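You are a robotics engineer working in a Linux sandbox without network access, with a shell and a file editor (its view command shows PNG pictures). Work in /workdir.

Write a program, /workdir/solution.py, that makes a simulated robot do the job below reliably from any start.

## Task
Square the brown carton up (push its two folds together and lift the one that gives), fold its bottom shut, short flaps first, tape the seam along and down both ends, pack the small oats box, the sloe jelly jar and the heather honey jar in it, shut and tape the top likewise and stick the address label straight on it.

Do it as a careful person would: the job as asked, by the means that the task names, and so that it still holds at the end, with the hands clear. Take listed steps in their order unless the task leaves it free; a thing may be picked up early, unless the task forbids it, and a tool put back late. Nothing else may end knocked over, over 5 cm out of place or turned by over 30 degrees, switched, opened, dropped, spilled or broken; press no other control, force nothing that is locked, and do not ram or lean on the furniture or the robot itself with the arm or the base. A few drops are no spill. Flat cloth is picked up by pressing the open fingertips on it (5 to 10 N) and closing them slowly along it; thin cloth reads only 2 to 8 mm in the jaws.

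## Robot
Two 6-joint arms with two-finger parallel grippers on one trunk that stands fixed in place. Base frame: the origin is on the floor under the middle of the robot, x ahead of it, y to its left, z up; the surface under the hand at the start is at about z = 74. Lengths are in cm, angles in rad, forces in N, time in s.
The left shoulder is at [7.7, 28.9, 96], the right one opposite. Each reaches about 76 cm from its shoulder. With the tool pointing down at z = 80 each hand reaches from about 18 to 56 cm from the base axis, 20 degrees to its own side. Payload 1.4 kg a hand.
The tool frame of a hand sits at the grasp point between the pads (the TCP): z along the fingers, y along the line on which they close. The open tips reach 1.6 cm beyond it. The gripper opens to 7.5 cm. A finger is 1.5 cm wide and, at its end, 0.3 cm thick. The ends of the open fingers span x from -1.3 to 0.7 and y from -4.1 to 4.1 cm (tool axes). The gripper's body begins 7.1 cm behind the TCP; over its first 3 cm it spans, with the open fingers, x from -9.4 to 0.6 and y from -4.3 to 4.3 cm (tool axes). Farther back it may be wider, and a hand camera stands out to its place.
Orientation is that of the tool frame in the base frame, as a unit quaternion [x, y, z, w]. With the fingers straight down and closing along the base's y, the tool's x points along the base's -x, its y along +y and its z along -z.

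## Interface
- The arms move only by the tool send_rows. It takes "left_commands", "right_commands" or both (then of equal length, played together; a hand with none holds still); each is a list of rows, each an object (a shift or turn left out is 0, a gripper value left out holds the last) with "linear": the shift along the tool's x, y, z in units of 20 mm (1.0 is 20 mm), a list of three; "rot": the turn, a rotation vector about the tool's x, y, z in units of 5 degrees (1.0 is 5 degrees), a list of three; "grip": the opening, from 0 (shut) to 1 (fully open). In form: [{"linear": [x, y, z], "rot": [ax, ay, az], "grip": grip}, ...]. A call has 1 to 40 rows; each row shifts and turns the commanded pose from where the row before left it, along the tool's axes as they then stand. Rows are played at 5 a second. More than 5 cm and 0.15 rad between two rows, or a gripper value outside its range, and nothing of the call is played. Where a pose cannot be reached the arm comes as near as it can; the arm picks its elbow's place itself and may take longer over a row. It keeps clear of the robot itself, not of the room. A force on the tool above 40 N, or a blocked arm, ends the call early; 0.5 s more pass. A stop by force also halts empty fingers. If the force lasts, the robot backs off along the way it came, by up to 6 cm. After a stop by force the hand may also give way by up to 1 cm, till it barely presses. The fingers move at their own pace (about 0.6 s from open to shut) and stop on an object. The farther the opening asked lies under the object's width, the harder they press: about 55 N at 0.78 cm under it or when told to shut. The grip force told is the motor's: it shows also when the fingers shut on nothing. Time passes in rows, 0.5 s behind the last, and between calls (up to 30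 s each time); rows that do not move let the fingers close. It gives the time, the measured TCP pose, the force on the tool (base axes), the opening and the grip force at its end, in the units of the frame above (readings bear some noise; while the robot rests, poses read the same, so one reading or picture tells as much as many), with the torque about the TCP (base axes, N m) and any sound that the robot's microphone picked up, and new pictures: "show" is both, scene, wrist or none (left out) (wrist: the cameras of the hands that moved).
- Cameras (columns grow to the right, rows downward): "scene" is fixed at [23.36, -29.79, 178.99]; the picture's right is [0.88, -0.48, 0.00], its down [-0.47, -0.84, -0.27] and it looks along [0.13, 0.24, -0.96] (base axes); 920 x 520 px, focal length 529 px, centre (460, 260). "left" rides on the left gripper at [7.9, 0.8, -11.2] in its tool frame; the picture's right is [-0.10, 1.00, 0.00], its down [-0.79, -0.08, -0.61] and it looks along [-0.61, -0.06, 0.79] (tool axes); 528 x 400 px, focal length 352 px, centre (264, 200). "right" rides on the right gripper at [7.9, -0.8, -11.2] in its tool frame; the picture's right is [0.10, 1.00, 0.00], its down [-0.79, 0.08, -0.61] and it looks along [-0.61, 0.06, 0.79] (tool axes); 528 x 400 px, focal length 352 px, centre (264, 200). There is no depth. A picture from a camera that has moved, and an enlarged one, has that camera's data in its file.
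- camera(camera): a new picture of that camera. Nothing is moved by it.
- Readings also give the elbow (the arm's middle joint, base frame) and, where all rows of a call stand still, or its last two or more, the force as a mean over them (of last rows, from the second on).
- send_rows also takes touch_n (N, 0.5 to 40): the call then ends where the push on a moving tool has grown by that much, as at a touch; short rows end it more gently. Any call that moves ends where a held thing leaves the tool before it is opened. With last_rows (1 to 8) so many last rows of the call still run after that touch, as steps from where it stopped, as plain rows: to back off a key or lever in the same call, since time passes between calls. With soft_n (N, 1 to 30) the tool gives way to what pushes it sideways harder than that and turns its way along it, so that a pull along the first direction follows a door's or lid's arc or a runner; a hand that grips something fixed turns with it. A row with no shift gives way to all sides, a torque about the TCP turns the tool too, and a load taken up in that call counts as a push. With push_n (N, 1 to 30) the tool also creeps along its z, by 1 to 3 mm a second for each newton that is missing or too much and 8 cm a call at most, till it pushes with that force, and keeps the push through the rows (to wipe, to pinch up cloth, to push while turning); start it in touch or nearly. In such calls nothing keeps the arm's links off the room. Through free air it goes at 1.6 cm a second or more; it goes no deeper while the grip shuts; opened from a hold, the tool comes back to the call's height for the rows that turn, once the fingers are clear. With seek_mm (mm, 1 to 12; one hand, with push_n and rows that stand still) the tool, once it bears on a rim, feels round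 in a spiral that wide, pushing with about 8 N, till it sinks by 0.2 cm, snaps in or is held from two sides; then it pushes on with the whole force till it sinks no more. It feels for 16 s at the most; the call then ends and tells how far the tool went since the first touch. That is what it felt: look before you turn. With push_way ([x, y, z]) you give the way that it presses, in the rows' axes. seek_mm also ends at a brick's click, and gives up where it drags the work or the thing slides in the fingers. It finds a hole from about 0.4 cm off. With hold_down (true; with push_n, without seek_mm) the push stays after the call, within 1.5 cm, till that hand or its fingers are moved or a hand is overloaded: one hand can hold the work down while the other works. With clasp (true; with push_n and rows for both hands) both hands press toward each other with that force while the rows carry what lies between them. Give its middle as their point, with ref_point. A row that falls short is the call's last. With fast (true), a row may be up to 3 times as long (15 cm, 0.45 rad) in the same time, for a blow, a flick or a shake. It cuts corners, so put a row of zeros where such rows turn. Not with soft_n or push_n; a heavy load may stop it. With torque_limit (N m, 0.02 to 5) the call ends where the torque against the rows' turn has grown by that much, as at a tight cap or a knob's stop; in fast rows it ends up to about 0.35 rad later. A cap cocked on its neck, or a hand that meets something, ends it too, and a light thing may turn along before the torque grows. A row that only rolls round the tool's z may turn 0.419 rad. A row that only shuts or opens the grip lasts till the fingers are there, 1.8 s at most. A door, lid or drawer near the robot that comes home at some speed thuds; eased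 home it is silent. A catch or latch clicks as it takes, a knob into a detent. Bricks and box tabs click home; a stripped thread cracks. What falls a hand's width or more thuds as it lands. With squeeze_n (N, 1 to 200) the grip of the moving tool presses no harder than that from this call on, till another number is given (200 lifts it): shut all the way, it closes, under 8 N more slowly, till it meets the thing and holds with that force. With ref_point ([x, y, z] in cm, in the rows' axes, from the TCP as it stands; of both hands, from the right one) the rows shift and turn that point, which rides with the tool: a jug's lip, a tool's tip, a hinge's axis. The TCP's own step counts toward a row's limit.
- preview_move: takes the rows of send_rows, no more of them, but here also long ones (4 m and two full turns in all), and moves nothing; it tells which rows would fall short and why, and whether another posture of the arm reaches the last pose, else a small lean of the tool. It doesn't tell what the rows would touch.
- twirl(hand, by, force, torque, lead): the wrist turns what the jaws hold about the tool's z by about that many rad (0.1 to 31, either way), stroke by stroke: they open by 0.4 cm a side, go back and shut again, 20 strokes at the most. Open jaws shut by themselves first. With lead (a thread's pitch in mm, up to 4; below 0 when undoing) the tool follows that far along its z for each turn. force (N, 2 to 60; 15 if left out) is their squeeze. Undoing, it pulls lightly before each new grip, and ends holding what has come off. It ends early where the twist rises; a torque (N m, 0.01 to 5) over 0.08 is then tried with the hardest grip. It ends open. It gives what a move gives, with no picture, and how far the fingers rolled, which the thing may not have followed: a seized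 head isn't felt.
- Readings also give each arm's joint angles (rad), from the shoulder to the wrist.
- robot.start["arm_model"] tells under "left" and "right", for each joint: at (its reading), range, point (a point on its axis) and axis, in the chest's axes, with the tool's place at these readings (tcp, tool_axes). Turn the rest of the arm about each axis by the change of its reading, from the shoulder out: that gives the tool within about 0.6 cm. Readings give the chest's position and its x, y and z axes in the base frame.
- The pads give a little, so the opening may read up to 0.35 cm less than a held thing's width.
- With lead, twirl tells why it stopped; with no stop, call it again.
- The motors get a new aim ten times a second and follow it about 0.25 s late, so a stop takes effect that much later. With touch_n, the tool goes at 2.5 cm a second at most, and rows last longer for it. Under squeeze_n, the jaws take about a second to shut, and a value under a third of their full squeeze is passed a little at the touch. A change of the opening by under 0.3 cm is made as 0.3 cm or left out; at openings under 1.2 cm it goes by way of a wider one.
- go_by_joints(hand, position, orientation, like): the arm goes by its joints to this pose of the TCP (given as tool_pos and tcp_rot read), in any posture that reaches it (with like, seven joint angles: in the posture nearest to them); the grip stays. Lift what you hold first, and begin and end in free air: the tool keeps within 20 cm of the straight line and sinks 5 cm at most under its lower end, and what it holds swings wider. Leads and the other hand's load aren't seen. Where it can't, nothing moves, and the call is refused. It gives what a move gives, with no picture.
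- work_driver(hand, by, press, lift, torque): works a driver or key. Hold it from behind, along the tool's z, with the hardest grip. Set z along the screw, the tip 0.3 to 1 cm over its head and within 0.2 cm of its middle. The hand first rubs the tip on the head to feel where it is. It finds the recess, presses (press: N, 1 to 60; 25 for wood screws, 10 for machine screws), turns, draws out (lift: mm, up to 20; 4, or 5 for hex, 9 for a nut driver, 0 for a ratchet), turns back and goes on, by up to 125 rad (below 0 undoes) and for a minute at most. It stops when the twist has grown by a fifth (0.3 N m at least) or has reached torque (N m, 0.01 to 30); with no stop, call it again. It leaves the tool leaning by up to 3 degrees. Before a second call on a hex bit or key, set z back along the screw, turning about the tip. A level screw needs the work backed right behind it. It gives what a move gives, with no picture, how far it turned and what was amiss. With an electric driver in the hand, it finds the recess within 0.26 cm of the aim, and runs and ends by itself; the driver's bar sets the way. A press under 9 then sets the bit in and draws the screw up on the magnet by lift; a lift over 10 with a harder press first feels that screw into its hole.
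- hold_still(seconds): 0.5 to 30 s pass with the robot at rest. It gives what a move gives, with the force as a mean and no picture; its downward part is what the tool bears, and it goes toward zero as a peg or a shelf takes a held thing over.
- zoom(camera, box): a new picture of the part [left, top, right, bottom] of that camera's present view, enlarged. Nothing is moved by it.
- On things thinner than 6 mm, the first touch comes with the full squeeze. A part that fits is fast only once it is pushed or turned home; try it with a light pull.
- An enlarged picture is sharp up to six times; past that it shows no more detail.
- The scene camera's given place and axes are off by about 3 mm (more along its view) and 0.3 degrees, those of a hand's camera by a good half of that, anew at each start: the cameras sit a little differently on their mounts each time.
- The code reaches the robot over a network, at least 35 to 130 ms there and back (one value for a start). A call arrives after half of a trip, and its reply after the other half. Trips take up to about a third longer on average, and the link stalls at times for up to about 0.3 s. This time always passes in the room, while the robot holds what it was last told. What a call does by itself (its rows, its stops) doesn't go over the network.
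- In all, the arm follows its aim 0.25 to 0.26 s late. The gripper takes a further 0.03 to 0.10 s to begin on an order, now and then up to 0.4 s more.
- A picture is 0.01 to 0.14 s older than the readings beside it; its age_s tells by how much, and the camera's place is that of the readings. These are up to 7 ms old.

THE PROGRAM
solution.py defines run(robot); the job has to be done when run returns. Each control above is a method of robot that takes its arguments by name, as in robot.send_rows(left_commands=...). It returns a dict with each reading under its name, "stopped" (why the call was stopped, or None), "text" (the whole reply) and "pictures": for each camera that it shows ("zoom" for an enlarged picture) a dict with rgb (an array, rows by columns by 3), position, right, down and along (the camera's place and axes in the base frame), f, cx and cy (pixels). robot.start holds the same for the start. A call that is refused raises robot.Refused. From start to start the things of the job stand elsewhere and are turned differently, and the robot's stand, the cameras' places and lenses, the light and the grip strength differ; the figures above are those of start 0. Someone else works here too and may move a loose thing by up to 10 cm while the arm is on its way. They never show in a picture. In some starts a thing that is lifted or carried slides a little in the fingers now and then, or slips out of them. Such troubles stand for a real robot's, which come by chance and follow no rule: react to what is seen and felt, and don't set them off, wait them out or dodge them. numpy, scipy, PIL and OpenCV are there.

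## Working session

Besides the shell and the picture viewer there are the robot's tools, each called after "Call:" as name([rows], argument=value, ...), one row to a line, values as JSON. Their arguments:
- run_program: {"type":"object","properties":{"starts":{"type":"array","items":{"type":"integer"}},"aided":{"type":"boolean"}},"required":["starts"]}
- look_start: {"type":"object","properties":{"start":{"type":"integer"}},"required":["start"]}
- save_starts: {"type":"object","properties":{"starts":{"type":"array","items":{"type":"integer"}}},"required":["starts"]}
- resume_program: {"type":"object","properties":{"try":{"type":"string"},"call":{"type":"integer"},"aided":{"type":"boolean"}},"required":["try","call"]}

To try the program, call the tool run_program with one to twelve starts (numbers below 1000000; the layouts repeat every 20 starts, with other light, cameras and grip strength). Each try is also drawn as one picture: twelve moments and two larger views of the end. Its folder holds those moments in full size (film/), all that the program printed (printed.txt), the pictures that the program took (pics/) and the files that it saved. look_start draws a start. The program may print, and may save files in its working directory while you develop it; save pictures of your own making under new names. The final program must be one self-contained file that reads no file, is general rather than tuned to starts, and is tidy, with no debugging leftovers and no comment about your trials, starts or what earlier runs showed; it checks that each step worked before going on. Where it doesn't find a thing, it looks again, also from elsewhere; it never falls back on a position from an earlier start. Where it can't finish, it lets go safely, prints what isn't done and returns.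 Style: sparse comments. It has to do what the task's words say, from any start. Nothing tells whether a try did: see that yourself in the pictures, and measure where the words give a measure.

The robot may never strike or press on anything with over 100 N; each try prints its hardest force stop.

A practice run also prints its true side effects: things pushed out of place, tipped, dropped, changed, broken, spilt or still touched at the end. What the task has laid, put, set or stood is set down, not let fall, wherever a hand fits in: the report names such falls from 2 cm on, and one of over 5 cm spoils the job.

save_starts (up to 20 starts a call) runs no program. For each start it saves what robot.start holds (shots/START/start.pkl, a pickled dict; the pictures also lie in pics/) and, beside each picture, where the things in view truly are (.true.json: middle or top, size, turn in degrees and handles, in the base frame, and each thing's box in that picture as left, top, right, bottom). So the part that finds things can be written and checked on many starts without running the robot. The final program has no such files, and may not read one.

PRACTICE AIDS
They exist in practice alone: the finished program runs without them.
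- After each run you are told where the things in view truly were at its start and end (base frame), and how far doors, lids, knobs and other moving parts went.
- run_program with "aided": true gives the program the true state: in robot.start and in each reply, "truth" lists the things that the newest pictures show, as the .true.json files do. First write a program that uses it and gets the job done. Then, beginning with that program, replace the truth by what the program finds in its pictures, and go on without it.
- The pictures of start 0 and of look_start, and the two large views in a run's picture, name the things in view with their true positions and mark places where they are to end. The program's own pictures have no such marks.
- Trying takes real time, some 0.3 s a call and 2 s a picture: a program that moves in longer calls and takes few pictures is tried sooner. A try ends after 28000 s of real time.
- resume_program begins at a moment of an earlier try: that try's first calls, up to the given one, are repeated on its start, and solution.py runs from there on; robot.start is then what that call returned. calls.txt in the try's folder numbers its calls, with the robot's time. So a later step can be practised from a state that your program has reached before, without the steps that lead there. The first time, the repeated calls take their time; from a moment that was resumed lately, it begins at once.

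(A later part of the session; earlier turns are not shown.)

View /workdir/pics/a.jpg

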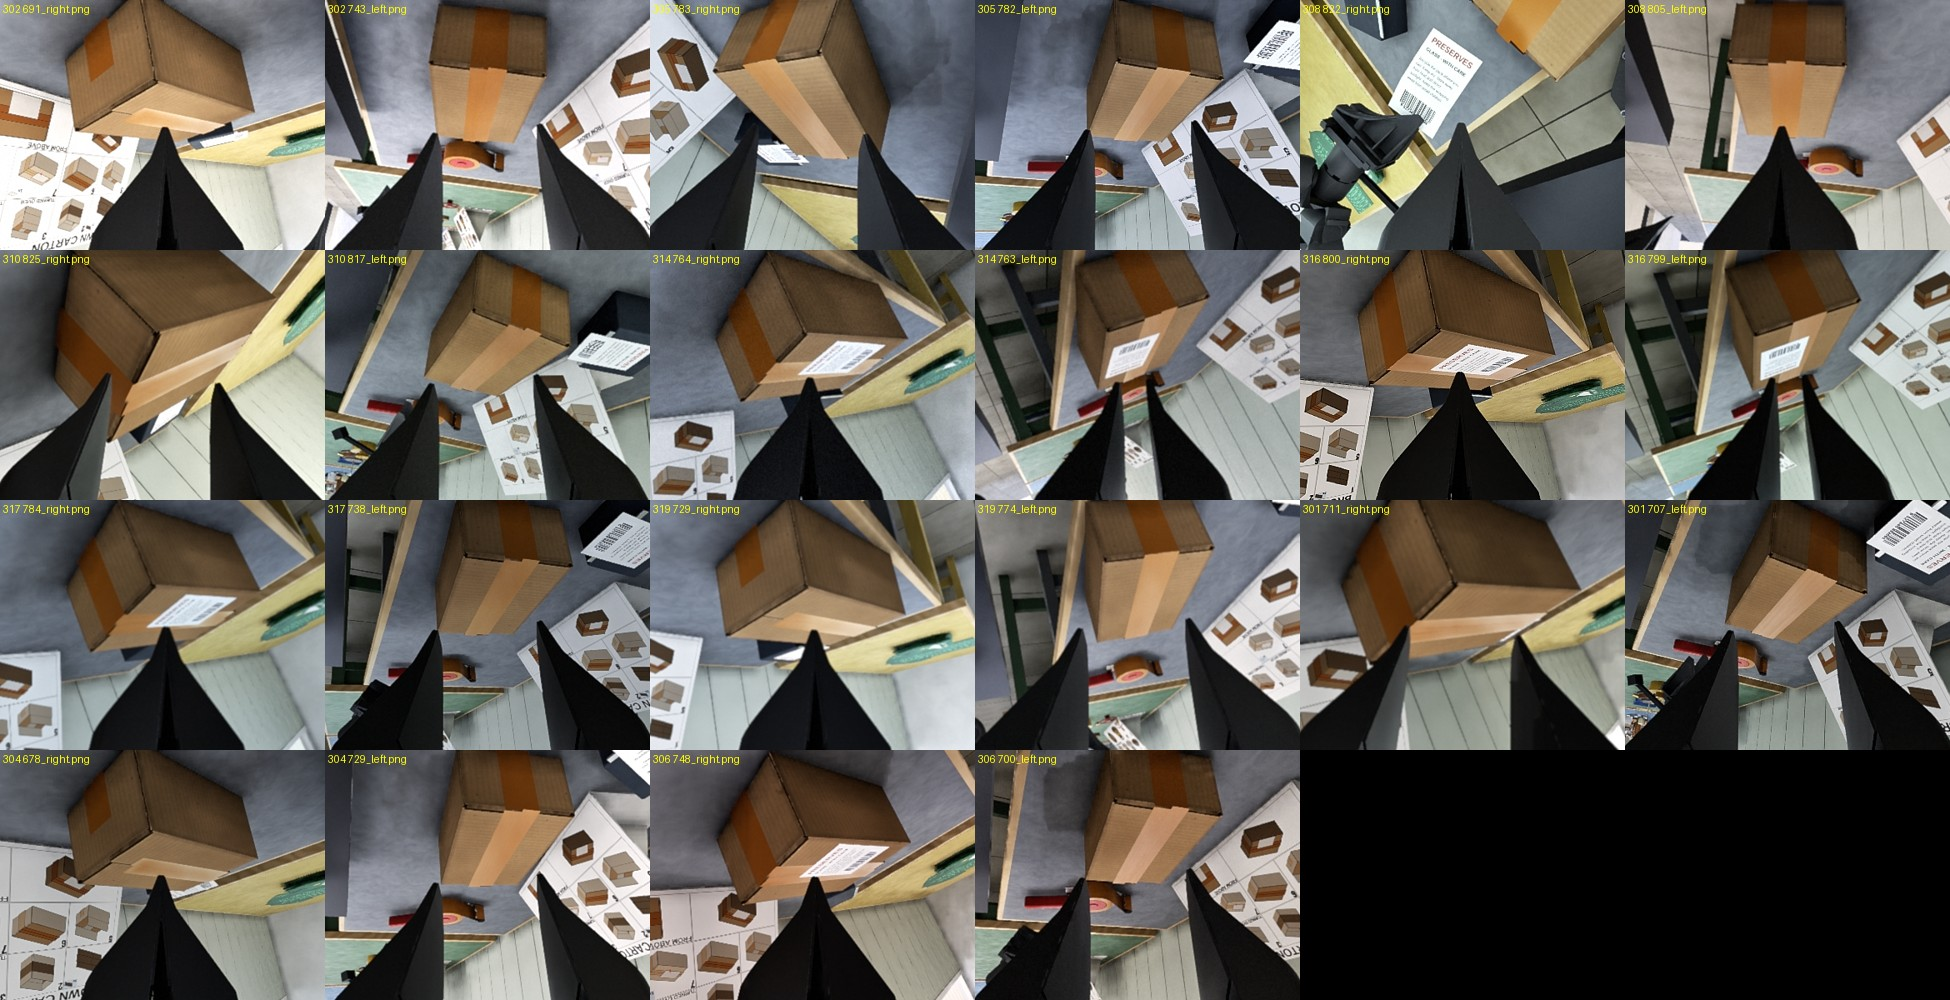

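Call:
run_program(starts=[332,320,323,327,329,331,333,335,338,352,321,336])

```text
start 332: the program ran to its end; ended at 1468 s after 924 calls; force stops 0; side effects: none; picture: runs/167_start332/film.png
truly, at the start (base frame, cm): brown carton middle [49.4, -14.4, 74.2], turned -58.0 degrees; small oats box middle [70.7, 4.4, 75.8], turned -80.0 degrees; brown carton inside top [45.6, -16.7, 81.8], turned -58.0 degrees; sloe jelly jar middle [41.1, 7.0, 77.1], turned 58.0 degrees; heather honey jar middle [41.6, 19.0, 77.1], turned 121.0 degrees; address label middle [55.5, 17.2, 81.5], turned -78.0 degrees; brown carton left bottom flap middle [40.4, -15.9, 74.8], turned to 0.0 degrees (shut 90.0, open 0.0); brown carton front bottom flap middle [41.9, -19.0, 74.2], turned to 0.0 degrees (shut 90.0, open 0.0); brown carton left wall middle [47.6, -11.4, 74.8], turned to 2.0 degrees (shut 90.0, open 0.0); brown carton back bottom flap middle [49.8, -31.8, 75.1], turned to 0.0 degrees (shut 90.0, open 0.0); brown carton left top flap middle [54.8, -6.9, 74.8], turned to 0.0 degrees (shut 90.0, open 0.0); brown carton back wall middle [57.3, -27.1, 75.1], turned to 178.0 degrees (shut 90.0, open 0.0); brown carton front top flap middle [57.0, -9.7, 74.2], turned to 0.0 degrees (shut 90.0, open 0.0); label feeder middle [58.0, 17.8, 77.7], turned -78.0 degrees; brown carton back top flap middle [64.9, -22.4, 75.1], turned to 0.0 degrees (shut 90.0, open 0.0)
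truly, at the end (base frame, cm): brown carton middle [51.1, -12.1, 79.2], turned -82.0 degrees; address label middle [40.9, -14.1, 84.5], turned -171.0 degrees; brown carton right top flap middle [44.5, -20.4, 83.8], turned to 91.3 degrees (shut 90.0, open 0.0); brown carton right wall middle [45.0, -24.2, 79.2], turned to 90.2 degrees (shut 90.0, open 0.0); brown carton back top flap middle [39.6, -13.6, 84.3], turned to 90.2 degrees (shut 90.0, open 0.0); brown carton back wall middle [35.9, -14.1, 79.2], turned to 89.8 degrees (shut 90.0, open 0.0); brown carton right bottom flap middle [44.5, -20.4, 74.5], turned to 89.7 degrees (shut 90.0, open 0.0); brown carton front top flap middle [47.3, -12.6, 84.3], turned to 90.2 degrees (shut 90.0, open 0.0); brown carton left wall middle [41.9, -2.0, 79.2], turned to 90.2 degrees (shut 90.0, open 0.0); brown carton left top flap middle [42.4, -5.8, 83.9], turned to 89.9 degrees (shut 90.0, open 0.0); label feeder middle [58.0, 17.8, 77.7], turned -78.0 degrees; red tape gun middle [59.3, -60.3, 76.9], turned 25.0 degrees
truly, parts that move: brown carton left bottom flap turns from 90 (shut) to 0 (open) degrees: 0 at the start, -1.2 to 156.6 on the way, 89.7 at the end; brown carton front bottom flap turns from 90 (shut) to 0 (open) degrees: 0 at the start, -1.8 to 90.4 on the way, 90 at the end; brown carton left wall turns from 90 (shut) to 0 (open) degrees: 2 at the start, 2 to 135 on the way, 90.2 at the end; brown carton back bottom flap turns from 90 (shut) to 0 (open) degrees: 0 at the start, -7.1 to 90.4 on the way, 90 at the end; brown carton left top flap turns from 90 (shut) to 0 (open) degrees: 0 at the start, -53.4 to 115 on the way, 89.9 at the end; brown carton back wall turns from 90 (shut) to 0 (open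) degrees: 178 at the start, 45 to 178 on the way, 89.8 at the end; brown carton front top flap turns from 90 (shut) to 0 (open) degrees: 0 at the start, -19.5 to 90.3 on the way, 90.2 at the end; brown carton back top flap turns from 90 (shut) to 0 (open) degrees: 0 at the start, -21.8 to 90.3 on the way, 90.2 at the end
Next: find the things.
Next: make room.
Try 1 failed: it did not work.
Next: open the carton.
Try 1 failed: it did not work.
Try 2 failed: it did not work.
Next: stand it up.
Try 1 failed: stopped in row 9 (right hand): the held thing left the tool; the commanded pose is now the measured one.
Next: square it.
Next: fold the bottom's short flaps.
Next: fold and tape the bottom's long flaps.
Try 1 failed: it did not work.
Next: turn the carton round.
Next: tape the bottom down its other end.
Next: lay it on its side.
Next: stand it on its bottom.
Next: bend its flaps out.
Next: pack the oats.
Next: pack the sloe.
Try 1 failed: stopped in row 5 (left hand): the held thing left the tool; the commanded pose is now the measured one.
Next: pack the honey.
Next: fold the top's short flaps.
Next: fold and tape the top's long flaps.
Next: turn the carton round.
Next: tape the top down its other end.
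Next: stick the label on.
Done.

start 320: the program ran to its end; ended at 1213 s after 798 calls; force stops 3, the hardest at 44 N; side effects: none; picture: runs/167_start320/film.png
truly, at the start (base frame, cm): brown carton middle [39.6, -16.6, 74.2], turned -102.0 degrees; small oats box middle [27.4, 16.5, 75.8], turned 49.0 degrees; brown carton inside top [35.2, -15.6, 81.8], turned -102.0 degrees; sloe jelly jar middle [29.7, 4.3, 77.1], turned 36.0 degrees; heather honey jar middle [37.1, 23.5, 77.1], turned -93.0 degrees; address label middle [51.0, 15.4, 81.5], turned -59.0 degrees; brown carton left bottom flap middle [32.0, -11.3, 74.8], turned to 0.0 degrees (shut 90.0, open 0.0); brown carton front bottom flap middle [30.9, -14.6, 74.2], turned to 0.0 degrees (shut 90.0, open 0.0); brown carton left wall middle [40.3, -13.1, 74.8], turned to 2.0 degrees (shut 90.0, open 0.0); brown carton back bottom flap middle [27.7, -29.3, 75.1], turned to 0.0 degrees (shut 90.0, open 0.0); brown carton back wall middle [36.3, -31.2, 75.1], turned to 178.0 degrees (shut 90.0, open 0.0); brown carton left top flap middle [48.6, -15.0, 74.8], turned to 0.0 degrees (shut 90.0, open 0.0); brown carton front top flap middle [48.2, -18.5, 74.2], turned to 0.0 degrees (shut 90.0, open 0.0); label feeder middle [53.2, 16.7, 77.7], turned -59.0 degrees; brown carton back top flap middle [45.0, -33.1, 75.1], turned to 0.0 degrees (shut 90.0, open 0.0)
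truly, at the end (base frame, cm): brown carton middle [47.5, -13.6, 79.2], turned -77.0 degrees; address label middle [39.7, -15.1, 84.5], turned -139.0 degrees; brown carton right top flap middle [41.6, -22.7, 83.8], turned to 91.3 degrees (shut 90.0, open 0.0); brown carton right wall middle [42.5, -26.4, 79.2], turned to 88.5 degrees (shut 90.0, open 0.0); brown carton back top flap middle [36.3, -16.5, 84.3], turned to 90.2 degrees (shut 90.0, open 0.0); brown carton back wall middle [32.6, -17.3, 79.2], turned to 91.5 degrees (shut 90.0, open 0.0); brown carton left top flap middle [38.5, -8.2, 83.9], turned to 89.9 degrees (shut 90.0, open 0.0); brown carton front top flap middle [43.8, -14.4, 84.3], turned to 90.2 degrees (shut 90.0, open 0.0); brown carton left wall middle [37.6, -4.5, 79.2], turned to 88.5 degrees (shut 90.0, open 0.0); red tape gun middle [46.6, -58.2, 76.9], turned 17.0 degrees; label feeder middle [53.2, 16.7, 77.7], turned -59.0 degrees
truly, parts that move: brown carton left bottom flap turns from 90 (shut) to 0 (open) degrees: 0 at the start, -2.4 to 165 on the way, 89.7 at the end; brown carton front bottom flap turns from 90 (shut) to 0 (open) degrees: 0 at the start, -2.1 to 90.3 on the way, 90 at the end; brown carton left wall turns from 90 (shut) to 0 (open) degrees: 2 at the start, 2 to 135 on the way, 88.5 at the end; brown carton back bottom flap turns from 90 (shut) to 0 (open) degrees: 0 at the start, -7.6 to 90.3 on the way, 90 at the end; brown carton back wall turns from 90 (shut) to 0 (open) degrees: 178 at the start, 45 to 178 on the way, 91.5 at the end; brown carton left top flap turns from 90 (shut) to 0 (open) degrees: 0 at the start, -54.2 to 111.9 on the way, 89.9 at the end; brown carton front top flap turns from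 90 (shut) to 0 (open) degrees: 0 at the start, -21.5 to 90.3 on the way, 90.2 at the end; brown carton back top flap turns from 90 (shut) to 0 (open) degrees: 0 at the start, -22.7 to 90.3 on the way, 90.2 at the end
Next: find the things.
Next: make room.
Next: open the carton.
Try 1 failed: stopped in row 9 (left hand): the force on the tool passed its limit at 40 N (the readings are from after the stop); the commanded pose is now the measured one.
Try 2 failed: stopped in row 11 (right hand): the force on the tool passed its limit at 44 N (the readings are from after the stop); the commanded pose is now the measured one.
Try 3 failed: it did not work.
Try 4 failed: stopped in row 3 (right hand): the force on the tool passed its limit at 40 N (the readings are from after the stop); the commanded pose is now the measured one.
Next: stand it up.
Next: square it.
Next: fold the bottom's short flaps.
Next: fold and tape the bottom's long flaps.
Next: turn the carton round.
Next: tape the bottom down its other end.
Next: lay it on its side.
Next: stand it on its bottom.
Next: bend its flaps out.
Next: pack the oats.
Next: pack the sloe.
Next: pack the honey.
Next: fold the top's short flaps.
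Next: fold and tape the top's long flaps.
Next: turn the carton round.
Next: tape the top down its other end.
Next: stick the label on.
Could not stick the label on: it does not lie straight on the top.
Not done: stick the label on

start 323: the program ran to its end; ended at 1375 s after 918 calls; force stops 0; side effects: none; picture: runs/167_start323/film.png
truly, at the start (base frame, cm): brown carton middle [41.6, -11.0, 74.2], turned -82.0 degrees; small oats box middle [35.7, 31.1, 75.8], turned 81.0 degrees; brown carton inside top [37.1, -11.6, 81.8], turned -82.0 degrees; sloe jelly jar middle [40.1, 8.2, 77.1], turned -162.0 degrees; heather honey jar middle [53.6, 11.1, 77.1], turned -24.0 degrees; address label middle [46.5, 25.1, 81.5], turned -107.0 degrees; brown carton left bottom flap middle [32.7, -8.7, 74.8], turned to 0.0 degrees (shut 90.0, open 0.0); brown carton front bottom flap middle [32.8, -12.3, 74.2], turned to 0.0 degrees (shut 90.0, open 0.0); brown carton left wall middle [41.1, -7.5, 74.8], turned to 2.0 degrees (shut 90.0, open 0.0); brown carton back bottom flap middle [34.9, -27.1, 75.1], turned to 0.0 degrees (shut 90.0, open 0.0); brown carton back wall middle [43.7, -25.8, 75.1], turned to 178.0 degrees (shut 90.0, open 0.0); brown carton left top flap middle [49.5, -6.3, 74.8], turned to 0.0 degrees (shut 90.0, open 0.0); brown carton front top flap middle [50.4, -9.7, 74.2], turned to 0.0 degrees (shut 90.0, open 0.0); brown carton back top flap middle [52.5, -24.6, 75.1], turned to 0.0 degrees (shut 90.0, open 0.0); label feeder middle [49.0, 24.3, 77.7], turned -107.0 degrees; carton leaflet middle [73.4, -14.6, 87.3], turned -98.0 degrees
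truly, at the end (base frame, cm): brown carton middle [47.2, -11.3, 79.2], turned -84.0 degrees; address label middle [36.7, -12.8, 84.6], turned -175.0 degrees; brown carton right top flap middle [40.2, -19.8, 83.8], turned to 91.1 degrees (shut 90.0, open 0.0); brown carton right wall middle [40.8, -23.6, 79.2], turned to 87.7 degrees (shut 90.0, open 0.0); brown carton back top flap middle [35.8, -13.2, 84.3], turned to 90.1 degrees (shut 90.0, open 0.0); brown carton back wall middle [32.0, -13.6, 79.2], turned to 92.3 degrees (shut 90.0, open 0.0); brown carton right bottom flap middle [40.2, -19.8, 74.5], turned to 89.7 degrees (shut 90.0, open 0.0); brown carton front top flap middle [43.4, -11.7, 84.3], turned to 90.1 degrees (shut 90.0, open 0.0); brown carton left top flap middle [38.9, -5.1, 83.9], turned to 89.8 degrees (shut 90.0, open 0.0); brown carton left wall middle [38.3, -1.3, 79.2], turned to 87.7 degrees (shut 90.0, open 0.0); red tape gun middle [51.0, -53.2, 76.9], turned 27.0 degrees; label feeder middle [49.1, 24.2, 77.7], turned -105.0 degrees
truly, parts that move: brown carton left bottom flap turns from 90 (shut) to 0 (open) degrees: 0 at the start, -0.8 to 167.8 on the way, 89.7 at the end; brown carton front bottom flap turns from 90 (shut) to 0 (open) degrees: 0 at the start, -2.2 to 90.3 on the way, 90 at the end; brown carton left wall turns from 90 (shut) to 0 (open) degrees: 2 at the start, 2 to 135 on the way, 87.7 at the end; brown carton back bottom flap turns from 90 (shut) to 0 (open) degrees: 0 at the start, -7.2 to 90.3 on the way, 90 at the end; brown carton back wall turns from 90 (shut) to 0 (open) degrees: 178 at the start, 45 to 178 on the way, 92.3 at the end; brown carton left top flap turns from 90 (shut) to 0 (open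) degrees: 0 at the start, -49.2 to 106.1 on the way, 89.8 at the end; brown carton front top flap turns from 90 (shut) to 0 (open) degrees: 0 at the start, -19.7 to 90.3 on the way, 90.1 at the end; brown carton back top flap turns from 90 (shut) to 0 (open) degrees: 0 at the start, -27.1 to 90.3 on the way, 90.1 at the end
Next: find the things.
Next: make room.
Next: open the carton.
Next: stand it up.
Next: square it.
Next: fold the bottom's short flaps.
Next: fold and tape the bottom's long flaps.
Next: turn the carton round.
Next: tape the bottom down its other end.
Next: lay it on its side.
Next: stand it on its bottom.
Next: bend its flaps out.
Next: pack the oats.
Next: pack the sloe.
Next: pack the honey.
Next: fold the top's short flaps.
Next: fold and tape the top's long flaps.
Next: turn the carton round.
Next: tape the top down its other end.
Next: stick the label on.
Try 1 failed: the label is not in the fingers.
Try 2 failed: the label is not in the fingers.
Try 3 failed: the label is not in the fingers.
Try 4 failed: the label is not in the fingers.
Try 5 failed: the label is not in the fingers.
Done.

start 327: the program ran to its end; ended at 1667 s after 1137 calls; force stops 0; side effects: none; picture: runs/167_start327/film.png
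truly, at the start (base frame, cm): small oats box middle [46.3, 27.3, 75.8], turned 80.0 degrees; brown carton inside top [34.1, -15.2, 81.8], turned -110.0 degrees; sloe jelly jar middle [28.2, 15.1, 77.1], turned -118.0 degrees; heather honey jar middle [23.0, 27.1, 77.1], turned 69.0 degrees; address label middle [45.1, 9.6, 81.5], turned -124.0 degrees; brown carton left bottom flap middle [31.5, -10.5, 74.8], turned to 0.0 degrees (shut 90.0, open 0.0); brown carton front bottom flap middle [29.9, -13.7, 74.2], turned to 0.0 degrees (shut 90.0, open 0.0); brown carton left wall middle [39.5, -13.4, 74.8], turned to 2.0 degrees (shut 90.0, open 0.0); brown carton back bottom flap middle [24.8, -27.8, 75.1], turned to 0.0 degrees (shut 90.0, open 0.0); brown carton left top flap middle [47.5, -16.3, 74.8], turned to 0.0 degrees (shut 90.0, open 0.0); brown carton back wall middle [33.2, -30.8, 75.1], turned to 178.0 degrees (shut 90.0, open 0.0); brown carton front top flap middle [46.6, -19.7, 74.2], turned to 0.0 degrees (shut 90.0, open 0.0); label feeder middle [47.3, 8.1, 77.7], turned -124.0 degrees; brown carton back top flap middle [41.6, -33.8, 75.1], turned to 0.0 degrees (shut 90.0, open 0.0)
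truly, at the end (base frame, cm): brown carton middle [26.7, 0.6, 79.2], turned 57.0 degrees; small oats box middle [36.0, -6.2, 76.4], turned -122.0 degrees; sloe jelly jar middle [27.9, -6.9, 77.8], turned -168.0 degrees; heather honey jar middle [31.3, -1.2, 77.4], turned -30.0 degrees; address label middle [45.1, 9.6, 81.5], turned -124.0 degrees; brown carton left top flap middle [27.4, -12.5, 87.7], turned to 6.5 degrees (shut 90.0, open 0.0); brown carton left wall middle [27.1, -12.9, 79.2], turned to 89.5 degrees (shut 90.0, open 0.0); brown carton right top flap middle [37.2, 2.7, 83.6], turned to 94.8 degrees (shut 90.0, open 0.0); brown carton right wall middle [39.3, 5.9, 79.2], turned to 89.5 degrees (shut 90.0, open 0.0); label feeder middle [47.3, 8.2, 77.7], turned -124.0 degrees; brown carton back top flap middle [36.5, -5.6, 84.3], turned to 90.6 degrees (shut 90.0, open 0.0); brown carton front top flap middle [29.9, -1.5, 84.3], turned to 90.7 degrees (shut 90.0, open 0.0); brown carton back wall middle [39.7, -7.6, 79.2], turned to 90.5 degrees (shut 90.0, open 0.0); red tape gun middle [43.5, -52.8, 76.9], turned 26.0 degrees
truly, parts that move: brown carton left bottom flap turns from 90 (shut) to 0 (open) degrees: 0 at the start, -0.8 to 169.6 on the way, 89.7 at the end; brown carton front bottom flap turns from 90 (shut) to 0 (open) degrees: 0 at the start, -1.8 to 90.3 on the way, 90 at the end; brown carton left wall turns from 90 (shut) to 0 (open) degrees: 2 at the start, 2 to 135 on the way, 89.5 at the end; brown carton back bottom flap turns from 90 (shut) to 0 (open) degrees: 0 at the start, -6.9 to 90.3 on the way, 90 at the end; brown carton left top flap turns from 90 (shut) to 0 (open) degrees: 0 at the start, -55.7 to 29.8 on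 the way, 6.5 at the end; brown carton back wall turns from 90 (shut) to 0 (open) degrees: 178 at the start, 45 to 178 on the way, 90.5 at the end; brown carton front top flap turns from 90 (shut) to 0 (open) degrees: 0 at the start, -20.3 to 92.6 on the way, 90.7 at the end; brown carton back top flap turns from 90 (shut) to 0 (open) degrees: 0 at the start, -32.6 to 92.1 on the way, 90.6 at the end
Next: find the things.
Next: make room.
Next: open the carton.
Next: stand it up.
Next: square it.
Next: fold the bottom's short flaps.
Next: fold and tape the bottom's long flaps.
Next: turn the carton round.
Next: tape the bottom down its other end.
Next: lay it on its side.
Next: stand it on its bottom.
Next: bend its flaps out.
Next: pack the oats.
Next: pack the sloe.
Next: pack the honey.
Next: fold the top's short flaps.
Try 1 failed: it did not work.
Try 2 failed: it did not work.
Next: fold and tape the top's long flaps.
Try 1 failed: it did not work.
Try 2 failed: it did not work.
Try 3 failed: it did not work.
Try 4 failed: it did not work.
Try 5 failed: it did not work.
Try 6 failed: it did not work.
Try 7 failed: the carton is not where or as it should be.
Try 8 failed: the gun is caught.
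Could not fold and tape the top's long flaps: the gun is caught.
Not done: fold and tape the top's long flaps; turn the carton round; tape the top down its other end; stick the label on

start 329: the program ran to its end; ended at 669 s after 421 calls; force stops 0; side effects: none; picture: runs/167_start329/film.png
truly, at the start (base frame, cm): brown carton middle [43.7, -22.5, 74.2], turned -68.0 degrees; small oats box middle [35.0, 12.3, 75.8], turned 74.0 degrees; brown carton inside top [39.6, -24.2, 81.8], turned -68.0 degrees; sloe jelly jar middle [29.6, -1.8, 77.1], turned -122.0 degrees; heather honey jar middle [41.3, 0.0, 77.1], turned -61.0 degrees; address label middle [55.3, 7.7, 81.5], turned -96.0 degrees; brown carton left bottom flap middle [34.5, -22.5, 74.8], turned to 0.0 degrees (shut 90.0, open 0.0); brown carton front bottom flap middle [35.5, -25.9, 74.2], turned to 0.0 degrees (shut 90.0, open 0.0); brown carton left wall middle [42.4, -19.3, 74.8], turned to 2.0 degrees (shut 90.0, open 0.0); brown carton back bottom flap middle [41.1, -39.7, 75.1], turned to 0.0 degrees (shut 90.0, open 0.0); brown carton left top flap middle [50.3, -16.1, 74.8], turned to 0.0 degrees (shut 90.0, open 0.0); brown carton front top flap middle [51.9, -19.2, 74.2], turned to 0.0 degrees (shut 90.0, open 0.0); brown carton back wall middle [49.4, -36.4, 75.1], turned to 178.0 degrees (shut 90.0, open 0.0); brown carton back top flap middle [57.6, -33.1, 75.1], turned to 0.0 degrees (shut 90.0, open 0.0)
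truly, at the end (base frame, cm): brown carton middle [45.8, -11.2, 86.6], turned 104.0 degrees; small oats box middle [34.0, 22.6, 75.8], turned 160.0 degrees; brown carton inside top [38.3, -13.1, 91.1], turned 104.0 degrees; sloe jelly jar middle [31.3, 12.3, 77.1], turned -103.0 degrees; heather honey jar middle [44.0, 12.4, 77.1], turned -36.0 degrees; address label middle [55.3, 7.7, 81.5], turned -96.0 degrees; brown carton left bottom flap middle [40.2, -19.9, 91.1], turned to 92.7 degrees (shut 90.0, open 0.0); brown carton back bottom flap middle [34.4, -13.4, 91.7], turned to 90.3 degrees (shut 90.0, open 0.0); brown carton left wall middle [41.0, -23.6, 86.6], turned to 87.4 degrees (shut 90.0, open 0.0); brown carton back wall middle [30.7, -14.3, 86.6], turned to 92.6 degrees (shut 90.0, open 0.0); brown carton front bottom flap middle [42.1, -12.1, 91.7], turned to 90.4 degrees (shut 90.0, open 0.0); brown carton right bottom flap middle [36.3, -5.7, 91.3], turned to 90.8 degrees (shut 90.0, open 0.0); brown carton right wall middle [35.5, -1.9, 86.6], turned to 87.4 degrees (shut 90.0, open 0.0); brown carton back top flap middle [30.8, -14.3, 77.8], turned to 0.8 degrees (shut 90.0, open 0.0); brown carton right top flap middle [35.5, -1.9, 78.2], turned to 0.4 degrees (shut 90.0, open 0.0); brown carton front top flap middle [45.7, -11.2, 77.8], turned to 0.6 degrees (shut 90.0, open 0.0)
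truly, parts that move: brown carton left bottom flap turns from 90 (shut) to 0 (open) degrees: 0 at the start, -0.2 to 172 on the way, 92.7 at the end; brown carton front bottom flap turns from 90 (shut) to 0 (open) degrees: 0 at the start, -20.6 to 90.4 on the way, 90.4 at the end; brown carton left wall turns from 90 (shut) to 0 (open) degrees: 2 at the start, 2 to 135 on the way, 87.4 at the end; brown carton back bottom flap turns from 90 (shut) to 0 (open) degrees: 0 at the start, -14.6 to 90.3 on the way, 90.3 at the end; brown carton left top flap turns from 90 (shut) to 0 (open) degrees: 0 at the start, -1.1 to 3.1 on the way, 0.9 at the end; brown carton front top flap turns from 90 (shut) to 0 (open) degrees: 0 at the start, -1.7 to 7.9 on the way, 0.6 at the end; brown carton back wall turns from 90 (shut) to 0 (open) degrees: 178 at the start, 45 to 178 on the way, 92.6 at the end; brown carton back top flap turns from 90 (shut) to 0 (open) degrees: 0 at the start, -0.4 to 1.5 on the way, 0.8 at the end
Next: find the things.
Next: make room.
Next: open the carton.
Next: stand it up.
Next: square it.
Next: fold the bottom's short flaps.
Try 1 failed: it did not work.
Next: fold and tape the bottom's long flaps.
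Next: turn the carton round.
Next: tape the bottom down its other end.
Try 1 failed: stopped in row 22 (right hand): the held thing left the tool; the commanded pose is now the measured one.
Could not tape the bottom down its other end: the fallen gun was not found.
Not done: tape the bottom down its other end; lay it on its side; stand it on its bottom; bend its flaps out; pack the oats; pack the sloe; pack the honey; fold the top's short flaps; fold and tape the top's long flaps; turn the carton round; tape the top down its other end; stick the label on

start 331: the program ran to its end; ended at 1500 s after 1045 calls; force stops 0; side effects: none; picture: runs/167_start331/film.png
truly, at the start (base frame, cm): small oats box middle [41.6, 27.6, 75.8], turned 144.0 degrees; brown carton inside top [30.4, -8.9, 81.8], turned -86.0 degrees; sloe jelly jar middle [34.0, 12.8, 77.1], turned -140.0 degrees; heather honey jar middle [44.4, 17.6, 77.1], turned 138.0 degrees; address label middle [56.8, 24.7, 81.5], turned -103.0 degrees; brown carton left bottom flap middle [26.1, -5.7, 74.8], turned to 0.0 degrees (shut 90.0, open 0.0); brown carton front bottom flap middle [25.9, -9.2, 74.2], turned to 0.0 degrees (shut 90.0, open 0.0); brown carton left wall middle [34.5, -5.0, 74.8], turned to 2.0 degrees (shut 90.0, open 0.0); brown carton back bottom flap middle [27.1, -24.1, 75.1], turned to 0.0 degrees (shut 90.0, open 0.0); brown carton left top flap middle [43.0, -4.4, 74.8], turned to 0.0 degrees (shut 90.0, open 0.0); brown carton back wall middle [35.9, -23.5, 75.1], turned to 178.0 degrees (shut 90.0, open 0.0); brown carton front top flap middle [43.7, -7.8, 74.2], turned to 0.0 degrees (shut 90.0, open 0.0); brown carton back top flap middle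 [44.8, -22.8, 75.1], turned to 0.0 degrees (shut 90.0, open 0.0); red tape gun middle [43.7, -40.9, 76.9], turned 12.0 degrees
truly, at the end (base frame, cm): brown carton middle [46.9, -11.8, 79.2], turned -84.0 degrees; address label middle [56.9, 24.7, 81.5], turned -103.0 degrees; brown carton right top flap middle [40.0, -20.3, 83.8], turned to 91.4 degrees (shut 90.0, open 0.0); brown carton right wall middle [40.5, -24.1, 79.2], turned to 87.5 degrees (shut 90.0, open 0.0); red tape gun middle [43.4, -40.3, 76.9], turned 32.0 degrees; brown carton back top flap middle [35.5, -13.7, 84.3], turned to 90.3 degrees (shut 90.0, open 0.0); brown carton back wall middle [31.7, -14.2, 79.2], turned to 92.5 degrees (shut 90.0, open 0.0); brown carton front top flap middle [43.1, -12.2, 84.3], turned to 90.3 degrees (shut 90.0, open 0.0); brown carton left top flap middle [38.6, -5.6, 83.9], turned to 90.0 degrees (shut 90.0, open 0.0); brown carton left wall middle [38.0, -1.9, 79.2], turned to 87.5 degrees (shut 90.0, open 0.0)
truly, parts that move: brown carton left bottom flap turns from 90 (shut) to 0 (open) degrees: 0 at the start, -4.6 to 165.4 on the way, 89.7 at the end; brown carton front bottom flap turns from 90 (shut) to 0 (open) degrees: 0 at the start, -21.8 to 90.3 on the way, 90 at the end; brown carton left wall turns from 90 (shut) to 0 (open) degrees: 2 at the start, 2 to 135 on the way, 87.5 at the end; brown carton back bottom flap turns from 90 (shut) to 0 (open) degrees: 0 at the start, -12.1 to 90.3 on the way, 90 at the end; brown carton left top flap turns from 90 (shut) to 0 (open) degrees: 0 at the start, -51.9 to 114 on the way, 90 at the end; brown carton back wall turns from 90 (shut) to 0 (open) degrees: 178 at the start, 45 to 178 on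 the way, 92.5 at the end; brown carton front top flap turns from 90 (shut) to 0 (open) degrees: 0 at the start, -20.3 to 90.4 on the way, 90.3 at the end; brown carton back top flap turns from 90 (shut) to 0 (open) degrees: 0 at the start, -24.9 to 90.3 on the way, 90.3 at the end
Next: find the things.
Next: make room.
Next: open the carton.
Next: stand it up.
Next: square it.
Next: fold the bottom's short flaps.
Try 1 failed: it did not work.
Next: fold and tape the bottom's long flaps.
Next: turn the carton round.
Next: tape the bottom down its other end.
Next: lay it on its side.
Next: stand it on its bottom.
Next: bend its flaps out.
Next: pack the oats.
Next: pack the sloe.
Next: pack the honey.
Next: fold the top's short flaps.
Next: fold and tape the top's long flaps.
Next: turn the carton round.
Next: tape the top down its other end.
Next: stick the label on.
Try 1 failed: the label is not in the fingers.
Try 2 failed: the label is not in the fingers.
Try 3 failed: the label is not in the fingers.
Try 4 failed: the label is not in the fingers.
Try 5 failed: the label is not in the fingers.
Try 6 failed: the label is not in the fingers.
Try 7 failed: the label is not in the fingers.
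Try 8 failed: the label is not in the fingers.
Could not stick the label on: the label is not in the fingers.
Not done: stick the label on

start 333: the program ran to its end; ended at 1135 s after 761 calls; force stops 0; side effects: none; picture: runs/167_start333/film.png
truly, at the start (base frame, cm): brown carton middle [39.5, -19.7, 74.2], turned -86.0 degrees; small oats box middle [33.7, 13.1, 75.8], turned -134.0 degrees; brown carton inside top [35.1, -20.0, 81.8], turned -86.0 degrees; sloe jelly jar middle [42.3, 0.0, 77.1], turned -162.0 degrees; heather honey jar middle [56.8, 4.0, 77.1], turned 83.0 degrees; address label middle [50.6, 17.5, 81.5], turned -91.0 degrees; brown carton left bottom flap middle [30.8, -16.8, 74.8], turned to 0.0 degrees (shut 90.0, open 0.0); brown carton front bottom flap middle [30.7, -20.3, 74.2], turned to 0.0 degrees (shut 90.0, open 0.0); brown carton left wall middle [39.3, -16.2, 74.8], turned to 2.0 degrees (shut 90.0, open 0.0); brown carton back bottom flap middle [31.6, -35.3, 75.1], turned to 0.0 degrees (shut 90.0, open 0.0); brown carton back wall middle [40.5, -34.7, 75.1], turned to 178.0 degrees (shut 90.0, open 0.0); brown carton left top flap middle [47.8, -15.7, 74.8], turned to 0.0 degrees (shut 90.0, open 0.0); brown carton front top flap middle [48.4, -19.2, 74.2], turned to 0.0 degrees (shut 90.0, open 0.0); brown carton right bottom flap middle [32.2, -38.7, 74.4], turned to -0.0 degrees (shut 90.0, open 0.0); brown carton right wall middle [40.7, -38.2, 74.4], turned to 2.0 degrees (shut 90.0, open 0.0); brown carton back top flap middle [49.3, -34.1, 75.1], turned to 0.0 degrees (shut 90.0, open 0.0)
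truly, at the end (base frame, cm): brown carton middle [46.3, -12.2, 79.2], turned -82.0 degrees; address label middle [35.7, -14.5, 84.5], turned -174.0 degrees; brown carton back top flap middle [34.9, -14.5, 84.3], turned to 90.3 degrees (shut 90.0, open 0.0); brown carton right top flap middle [39.6, -20.9, 83.8], turned to 91.6 degrees (shut 90.0, open 0.0); brown carton back wall middle [31.1, -15.0, 79.2], turned to 92.5 degrees (shut 90.0, open 0.0); brown carton right wall middle [40.2, -24.7, 79.2], turned to 87.5 degrees (shut 90.0, open 0.0); brown carton left top flap middle [37.8, -6.3, 83.9], turned to 89.9 degrees (shut 90.0, open 0.0); brown carton front top flap middle [42.5, -12.8, 84.3], turned to 90.2 degrees (shut 90.0, open 0.0); brown carton left wall middle [37.1, -2.5, 79.2], turned to 87.5 degrees (shut 90.0, open 0.0); label feeder middle [53.2, 17.4, 77.7], turned -91.0 degrees
truly, parts that move: brown carton left bottom flap turns from 90 (shut) to 0 (open) degrees: 0 at the start, -1.6 to 170.4 on the way, 89.7 at the end; brown carton front bottom flap turns from 90 (shut) to 0 (open) degrees: 0 at the start, -1.4 to 90.3 on the way, 90 at the end; brown carton left wall turns from 90 (shut) to 0 (open) degrees: 2 at the start, 2 to 135 on the way, 87.5 at the end; brown carton back bottom flap turns from 90 (shut) to 0 (open) degrees: 0 at the start, -9.3 to 90.3 on the way, 90 at the end; brown carton back wall turns from 90 (shut) to 0 (open) degrees: 178 at the start, 45 to 178 on the way, 92.5 at the end; brown carton left top flap turns from 90 (shut) to 0 (open) degrees: 0 at the start, -53.9 to 112.5 on the way, 89.9 at the end; brown carton front top flap turns from 90 (shut) to 0 (open) degrees: 0 at the start, -20.7 to 90.3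 on the way, 90.2 at the end; brown carton right bottom flap turns from 90 (shut) to 0 (open) degrees: -0 at the start, -0.3 to 171.3 on the way, 89.7 at the end
Next: find the things.
Next: make room.
Next: open the carton.
Next: stand it up.
Next: square it.
Next: fold the bottom's short flaps.
Next: fold and tape the bottom's long flaps.
Next: turn the carton round.
Next: tape the bottom down its other end.
Next: lay it on its side.
Next: stand it on its bottom.
Next: bend its flaps out.
Next: pack the oats.
Next: pack the sloe.
Next: pack the honey.
Try 1 failed: stopped in row 5 (left hand): the held thing left the tool; the commanded pose is now the measured one.
Next: fold the top's short flaps.
Next: fold and tape the top's long flaps.
Next: turn the carton round.
Next: tape the top down its other end.
Next: stick the label on.
Done.

start 335: the program ran to its end; ended at 1134 s after 818 calls; force stops 0; side effects: none; picture: runs/167_start335/film.png
truly, at the start (base frame, cm): brown carton middle [51.4, -25.5, 74.2], turned -74.0 degrees; small oats box middle [51.7, 10.7, 75.8], turned -113.0 degrees; brown carton inside top [47.1, -26.7, 81.8], turned -74.0 degrees; sloe jelly jar middle [37.0, -4.3, 77.1], turned -154.0 degrees; heather honey jar middle [55.6, -8.4, 77.1], turned -164.0 degrees; address label middle [66.3, 4.3, 81.5], turned -84.0 degrees; brown carton left bottom flap middle [42.3, -24.4, 74.8], turned to 0.0 degrees (shut 90.0, open 0.0); brown carton front bottom flap middle [42.9, -27.9, 74.2], turned to 0.0 degrees (shut 90.0, open 0.0); brown carton left wall middle [50.5, -22.2, 74.8], turned to 2.0 degrees (shut 90.0, open 0.0); brown carton left top flap middle [58.7, -19.9, 74.8], turned to 0.0 degrees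 (shut 90.0, open 0.0); brown carton back bottom flap middle [46.9, -42.4, 75.1], turned to 0.0 degrees (shut 90.0, open 0.0); brown carton front top flap middle [60.0, -23.2, 74.2], turned to 0.0 degrees (shut 90.0, open 0.0); brown carton back wall middle [55.5, -40.0, 75.1], turned to 178.0 degrees (shut 90.0, open 0.0); brown carton back top flap middle [64.0, -37.6, 75.1], turned to 0.0 degrees (shut 90.0, open 0.0)
truly, at the end (base frame, cm): brown carton middle [46.5, -10.4, 79.2], turned -72.0 degrees; address label middle [36.6, -13.0, 84.6], turned -161.0 degrees; brown carton left wall middle [35.7, -2.1, 79.2], turned to 90.9 degrees (shut 90.0, open 0.0); brown carton left top flap middle [36.8, -5.7, 83.9], turned to 89.8 degrees (shut 90.0, open 0.0); brown carton right top flap middle [41.5, -19.7, 83.9], turned to 89.8 degrees (shut 90.0, open 0.0); brown carton right wall middle [42.6, -23.3, 79.2], turned to 90.9 degrees (shut 90.0, open 0.0); brown carton back top flap middle [35.4, -13.8, 84.3], turned to 90.1 degrees (shut 90.0, open 0.0); brown carton back wall middle [31.8, -14.9, 79.2], turned to 89.1 degrees (shut 90.0, open 0.0); brown carton front top flap middle [42.8, -11.6, 84.3], turned to 89.9 degrees (shut 90.0, open 0.0); brown carton back bottom flap middle [35.4, -13.8, 74.2], turned to 90.0 degrees (shut 90.0, open 0.0); red tape gun middle [48.3, -57.6, 76.9], turned 5.0 degrees; label feeder middle [68.9, 4.5, 77.7], turned -84.0 degrees
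truly, parts that move: brown carton left bottom flap turns from 90 (shut) to 0 (open) degrees: 0 at the start, -6 to 154.5 on the way, 89.7 at the end; brown carton front bottom flap turns from 90 (shut) to 0 (open) degrees: 0 at the start, -19.8 to 90.4 on the way, 90 at the end; brown carton left wall turns from 90 (shut) to 0 (open) degrees: 2 at the start, 2 to 135 on the way, 90.9 at the end; brown carton left top flap turns from 90 (shut) to 0 (open) degrees: 0 at the start, -51 to 108.2 on the way, 89.8 at the end; brown carton back bottom flap turns from 90 (shut) to 0 (open) degrees: 0 at the start, -14.6 to 90.4 on the way, 90 at the end; brown carton front top flap turns from 90 (shut) to 0 (open) degrees: 0 at the start, -20 to 90.3 on the way, 89.9 at the end; brown carton back wall turns from 90 (shut) to 0 (open) degrees: 178 at the start, 45 to 178 on the way, 89.1 at the end; brown carton back top flap turns from 90 (shut) to 0 (open) degrees: 0 at the start, -22.1 to 90.4 on the way, 90.1 at the end
Next: find the things.
Next: make room.
Next: open the carton.
Next: stand it up.
Next: square it.
Next: fold the bottom's short flaps.
Try 1 failed: stopped in row 1 (left hand): the arm was blocked (arm near the other arm); the commanded pose is now the measured one.
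Try 2 failed: it did not work.
Next: fold and tape the bottom's long flaps.
Next: turn the carton round.
Next: tape the bottom down its other end.
Next: lay it on its side.
Next: stand it on its bottom.
Next: bend its flaps out.
Try 1 failed: it did not work.
Next: pack the oats.
Next: pack the sloe.
Next: pack the honey.
Next: fold the top's short flaps.
Next: fold and tape the top's long flaps.
Next: turn the carton round.
Next: tape the top down its other end.
Next: stick the label on.
Done.

start 338: the program ran to its end; ended at 1042 s after 671 calls; force stops 0; side effects: none; picture: runs/167_start338/film.png
truly, at the start (base frame, cm): brown carton middle [35.8, -14.1, 74.2], turned -90.0 degrees; small oats box middle [36.4, 14.4, 75.8], turned -87.0 degrees; brown carton inside top [31.3, -14.1, 81.8], turned -90.0 degrees; sloe jelly jar middle [28.1, 10.5, 77.1], turned -88.0 degrees; heather honey jar middle [25.6, 23.6, 77.1], turned 91.0 degrees; address label middle [51.6, 17.3, 81.5], turned -62.0 degrees; brown carton left bottom flap middle [27.3, -10.6, 74.8], turned to 0.0 degrees (shut 90.0, open 0.0); brown carton left wall middle [35.8, -10.6, 74.8], turned to 2.0 degrees (shut 90.0, open 0.0); brown carton front bottom flap middle [26.9, -14.1, 74.2], turned to 0.0 degrees (shut 90.0, open 0.0); brown carton left top flap middle [44.3, -10.6, 74.8], turned to 0.0 degrees (shut 90.0, open 0.0); brown carton front top flap middle [44.7, -14.1, 74.2], turned to 0.0 degrees (shut 90.0, open 0.0); brown carton back bottom flap middle [27.0, -29.1, 75.1], turned to 0.0 degrees (shut 90.0, open 0.0); brown carton back wall middle [35.9, -29.1, 75.1], turned to 178.0 degrees (shut 90.0, open 0.0); brown carton back top flap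 middle [44.7, -29.1, 75.1], turned to 0.0 degrees (shut 90.0, open 0.0); label feeder middle [53.9, 18.5, 77.7], turned -62.0 degrees; carton leaflet middle [68.9, -29.4, 87.3], turned -89.0 degrees
truly, at the end (base frame, cm): brown carton middle [46.1, -12.5, 79.2], turned -81.0 degrees; address label middle [36.4, -14.7, 84.5], turned -169.0 degrees; brown carton right top flap middle [39.6, -21.3, 83.9], turned to 90.9 degrees (shut 90.0, open 0.0); brown carton right wall middle [40.4, -25.1, 79.2], turned to 87.7 degrees (shut 90.0, open 0.0); brown carton back top flap middle [34.8, -15.0, 84.3], turned to 90.3 degrees (shut 90.0, open 0.0); brown carton back wall middle [31.0, -15.6, 79.2], turned to 92.3 degrees (shut 90.0, open 0.0); brown carton right bottom flap middle [39.6, -21.3, 74.5], turned to 89.7 degrees (shut 90.0, open 0.0); brown carton left top flap middle [37.5, -6.7, 83.9], turned to 89.9 degrees (shut 90.0, open 0.0); brown carton front top flap middle [42.3, -13.1, 84.3], turned to 90.2 degrees (shut 90.0, open 0.0); red tape gun middle [40.6, -57.0, 76.9], turned 20.0 degrees; brown carton left wall middle [36.7, -3.0, 79.2], turned to 87.7 degrees (shut 90.0, open 0.0); label feeder middle [53.9, 18.5, 77.7], turned -62.0 degrees; carton leaflet middle [68.9, -29.4, 87.3], turned -89.0 degrees
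truly, parts that move: brown carton left bottom flap turns from 90 (shut) to 0 (open) degrees: 0 at the start, 0 to 171.3 on the way, 89.7 at the end; brown carton left wall turns from 90 (shut) to 0 (open) degrees: 2 at the start, 2 to 135 on the way, 87.7 at the end; brown carton front bottom flap turns from 90 (shut) to 0 (open) degrees: 0 at the start, -1.2 to 90.4 on the way, 90 at the end; brown carton left top flap turns from 90 (shut) to 0 (open) degrees: 0 at the start, -51.1 to 111.5 on the way, 89.9 at the end; brown carton front top flap turns from 90 (shut) to 0 (open) degrees: 0 at the start, -20.5 to 90.3 on the way, 90.2 at the end; brown carton back bottom flap turns from 90 (shut) to 0 (open) degrees: 0 at the start, -7.1 to 90.4 on the way, 90 at the end; brown carton back wall turns from 90 (shut) to 0 (open) degrees: 178 at the start, 45 to 178 on the way, 92.3 at the end; brown carton back top flap turns from 90 (shut) to 0 (open) degrees: 0 at the start, -26 to 90.3 on the way, 90.3 at the end
Next: find the things.
Next: make room.
Next: open the carton.
Next: stand it up.
Next: square it.
Next: fold the bottom's short flaps.
Next: fold and tape the bottom's long flaps.
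Next: turn the carton round.
Next: tape the bottom down its other end.
Next: lay it on its side.
Next: stand it on its bottom.
Next: bend its flaps out.
Next: pack the oats.
Next: pack the sloe.
Next: pack the honey.
Next: fold the top's short flaps.
Next: fold and tape the top's long flaps.
Next: turn the carton round.
Next: tape the top down its other end.
Next: stick the label on.
Done.

start 352: the program ran to its end; ended at 1503 s after 972 calls; force stops 0; side effects: none; picture: runs/167_start352/film.png
truly, at the start (base frame, cm): brown carton middle [49.4, -14.4, 74.2], turned -58.0 degrees; small oats box middle [70.7, 4.4, 75.8], turned -80.0 degrees; brown carton inside top [45.6, -16.7, 81.8], turned -58.0 degrees; sloe jelly jar middle [41.1, 7.0, 77.1], turned 58.0 degrees; heather honey jar middle [41.6, 19.0, 77.1], turned 121.0 degrees; address label middle [55.5, 17.2, 81.5], turned -78.0 degrees; brown carton left bottom flap middle [40.4, -15.9, 74.8], turned to 0.0 degrees (shut 90.0, open 0.0); brown carton front bottom flap middle [41.9, -19.0, 74.2], turned to 0.0 degrees (shut 90.0, open 0.0); brown carton left wall middle [47.6, -11.4, 74.8], turned to 2.0 degrees (shut 90.0, open 0.0); brown carton back bottom flap middle [49.8, -31.8, 75.1], turned to 0.0 degrees (shut 90.0, open 0.0); brown carton left top flap middle [54.8, -6.9, 74.8], turned to 0.0 degrees (shut 90.0, open 0.0); brown carton back wall middle [57.3, -27.1, 75.1], turned to 178.0 degrees (shut 90.0, open 0.0); brown carton front top flap middle [57.0, -9.7, 74.2], turned to 0.0 degrees (shut 90.0, open 0.0); brown carton back top flap middle [64.9, -22.4, 75.1], turned to 0.0 degrees (shut 90.0, open 0.0)
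truly, at the end (base frame, cm): brown carton middle [50.1, -11.2, 79.2], turned -78.0 degrees; address label middle [40.3, -14.4, 84.5], turned -170.0 degrees; brown carton right top flap middle [44.1, -20.2, 83.9], turned to 90.5 degrees (shut 90.0, open 0.0); brown carton right wall middle [45.0, -23.9, 79.2], turned to 88.6 degrees (shut 90.0, open 0.0); brown carton back top flap middle [38.9, -14.0, 84.3], turned to 90.2 degrees (shut 90.0, open 0.0); brown carton back wall middle [35.2, -14.8, 79.2], turned to 91.4 degrees (shut 90.0, open 0.0); brown carton right bottom flap middle [44.1, -20.2, 74.5], turned to 89.7 degrees (shut 90.0, open 0.0); brown carton left wall middle [40.3, -2.0, 79.2], turned to 88.6 degrees (shut 90.0, open 0.0); brown carton left top flap middle [41.2, -5.8, 83.9], turned to 89.9 degrees (shut 90.0, open 0.0); brown carton front top flap middle [46.4, -12.0, 84.3], turned to 90.2 degrees (shut 90.0, open 0.0); label feeder middle [58.0, 17.8, 77.7], turned -78.0 degrees; red tape gun middle [59.3, -60.2, 76.9], turned 25.0 degrees
truly, parts that move: brown carton left bottom flap turns from 90 (shut) to 0 (open) degrees: 0 at the start, -0.7 to 164.5 on the way, 89.7 at the end; brown carton front bottom flap turns from 90 (shut) to 0 (open) degrees: 0 at the start, -22.3 to 90.4 on the way, 90 at the end; brown carton left wall turns from 90 (shut) to 0 (open) degrees: 2 at the start, 2 to 135 on the way, 88.6 at the end; brown carton back bottom flap turns from 90 (shut) to 0 (open) degrees: 0 at the start, -22.9 to 90.4 on the way, 90 at the end; brown carton left top flap turns from 90 (shut) to 0 (open) degrees: 0 at the start, -48.1 to 110.1 on the way, 89.9 at the end; brown carton back wall turns from 90 (shut) to 0 (open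) degrees: 178 at the start, 45 to 178 on the way, 91.4 at the end; brown carton front top flap turns from 90 (shut) to 0 (open) degrees: 0 at the start, -21.1 to 90.3 on the way, 90.2 at the end; brown carton back top flap turns from 90 (shut) to 0 (open) degrees: 0 at the start, -23.4 to 90.4 on the way, 90.2 at the end
Next: find the things.
Next: make room.
Try 1 failed: it did not work.
Try 2 failed: stopped in row 4 (left hand): the held thing left the tool; the commanded pose is now the measured one.
Try 3 failed: it did not work.
Next: open the carton.
Try 1 failed: it did not work.
Try 2 failed: it did not work.
Next: stand it up.
Next: square it.
Next: fold the bottom's short flaps.
Try 1 failed: it did not work.
Try 2 failed: it did not work.
Next: fold and tape the bottom's long flaps.
Next: turn the carton round.
Next: tape the bottom down its other end.
Next: lay it on its side.
Next: stand it on its bottom.
Next: bend its flaps out.
Next: pack the oats.
Next: pack the sloe.
Next: pack the honey.
Next: fold the top's short flaps.
Next: fold and tape the top's long flaps.
Next: turn the carton round.
Next: tape the top down its other end.
Next: stick the label on.
Done.

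start 321: the program ran to its end; ended at 997 s after 652 calls; force stops 0; side effects: none; picture: runs/167_start321/film.png
truly, at the start (base frame, cm): brown carton middle [40.1, -21.4, 74.2], turned -64.0 degrees; small oats box middle [34.3, -2.8, 75.8], turned 89.0 degrees; brown carton inside top [36.1, -23.3, 81.8], turned -64.0 degrees; sloe jelly jar middle [27.0, 19.0, 77.1], turned 145.0 degrees; heather honey jar middle [26.5, 9.5, 77.1], turned -51.0 degrees; address label middle [44.1, 1.3, 81.5], turned -84.0 degrees; brown carton left bottom flap middle [30.9, -21.9, 74.8], turned to 0.0 degrees (shut 90.0, open 0.0); brown carton front bottom flap middle [32.1, -25.3, 74.2], turned to 0.0 degrees (shut 90.0, open 0.0); brown carton left wall middle [38.5, -18.2, 74.8], turned to 2.0 degrees (shut 90.0, open 0.0); label feeder middle [46.7, 1.6, 77.7], turned -84.0 degrees; brown carton left top flap middle [46.2, -14.6, 74.8], turned to 0.0 degrees (shut 90.0, open 0.0); brown carton back bottom flap middle [38.6, -38.8, 75.1], turned to 0.0 degrees (shut 90.0, open 0.0); brown carton front top flap middle [48.1, -17.6, 74.2], turned to 0.0 degrees (shut 90.0, open 0.0); brown carton back wall middle [46.6, -34.9, 75.1], turned to 178.0 degrees (shut 90.0, open 0.0); brown carton back top flap middle [54.6, -31.1, 75.1], turned to 0.0 degrees (shut 90.0, open 0.0); carton leaflet middle [71.9, -32.1, 87.3], turned -77.0 degrees
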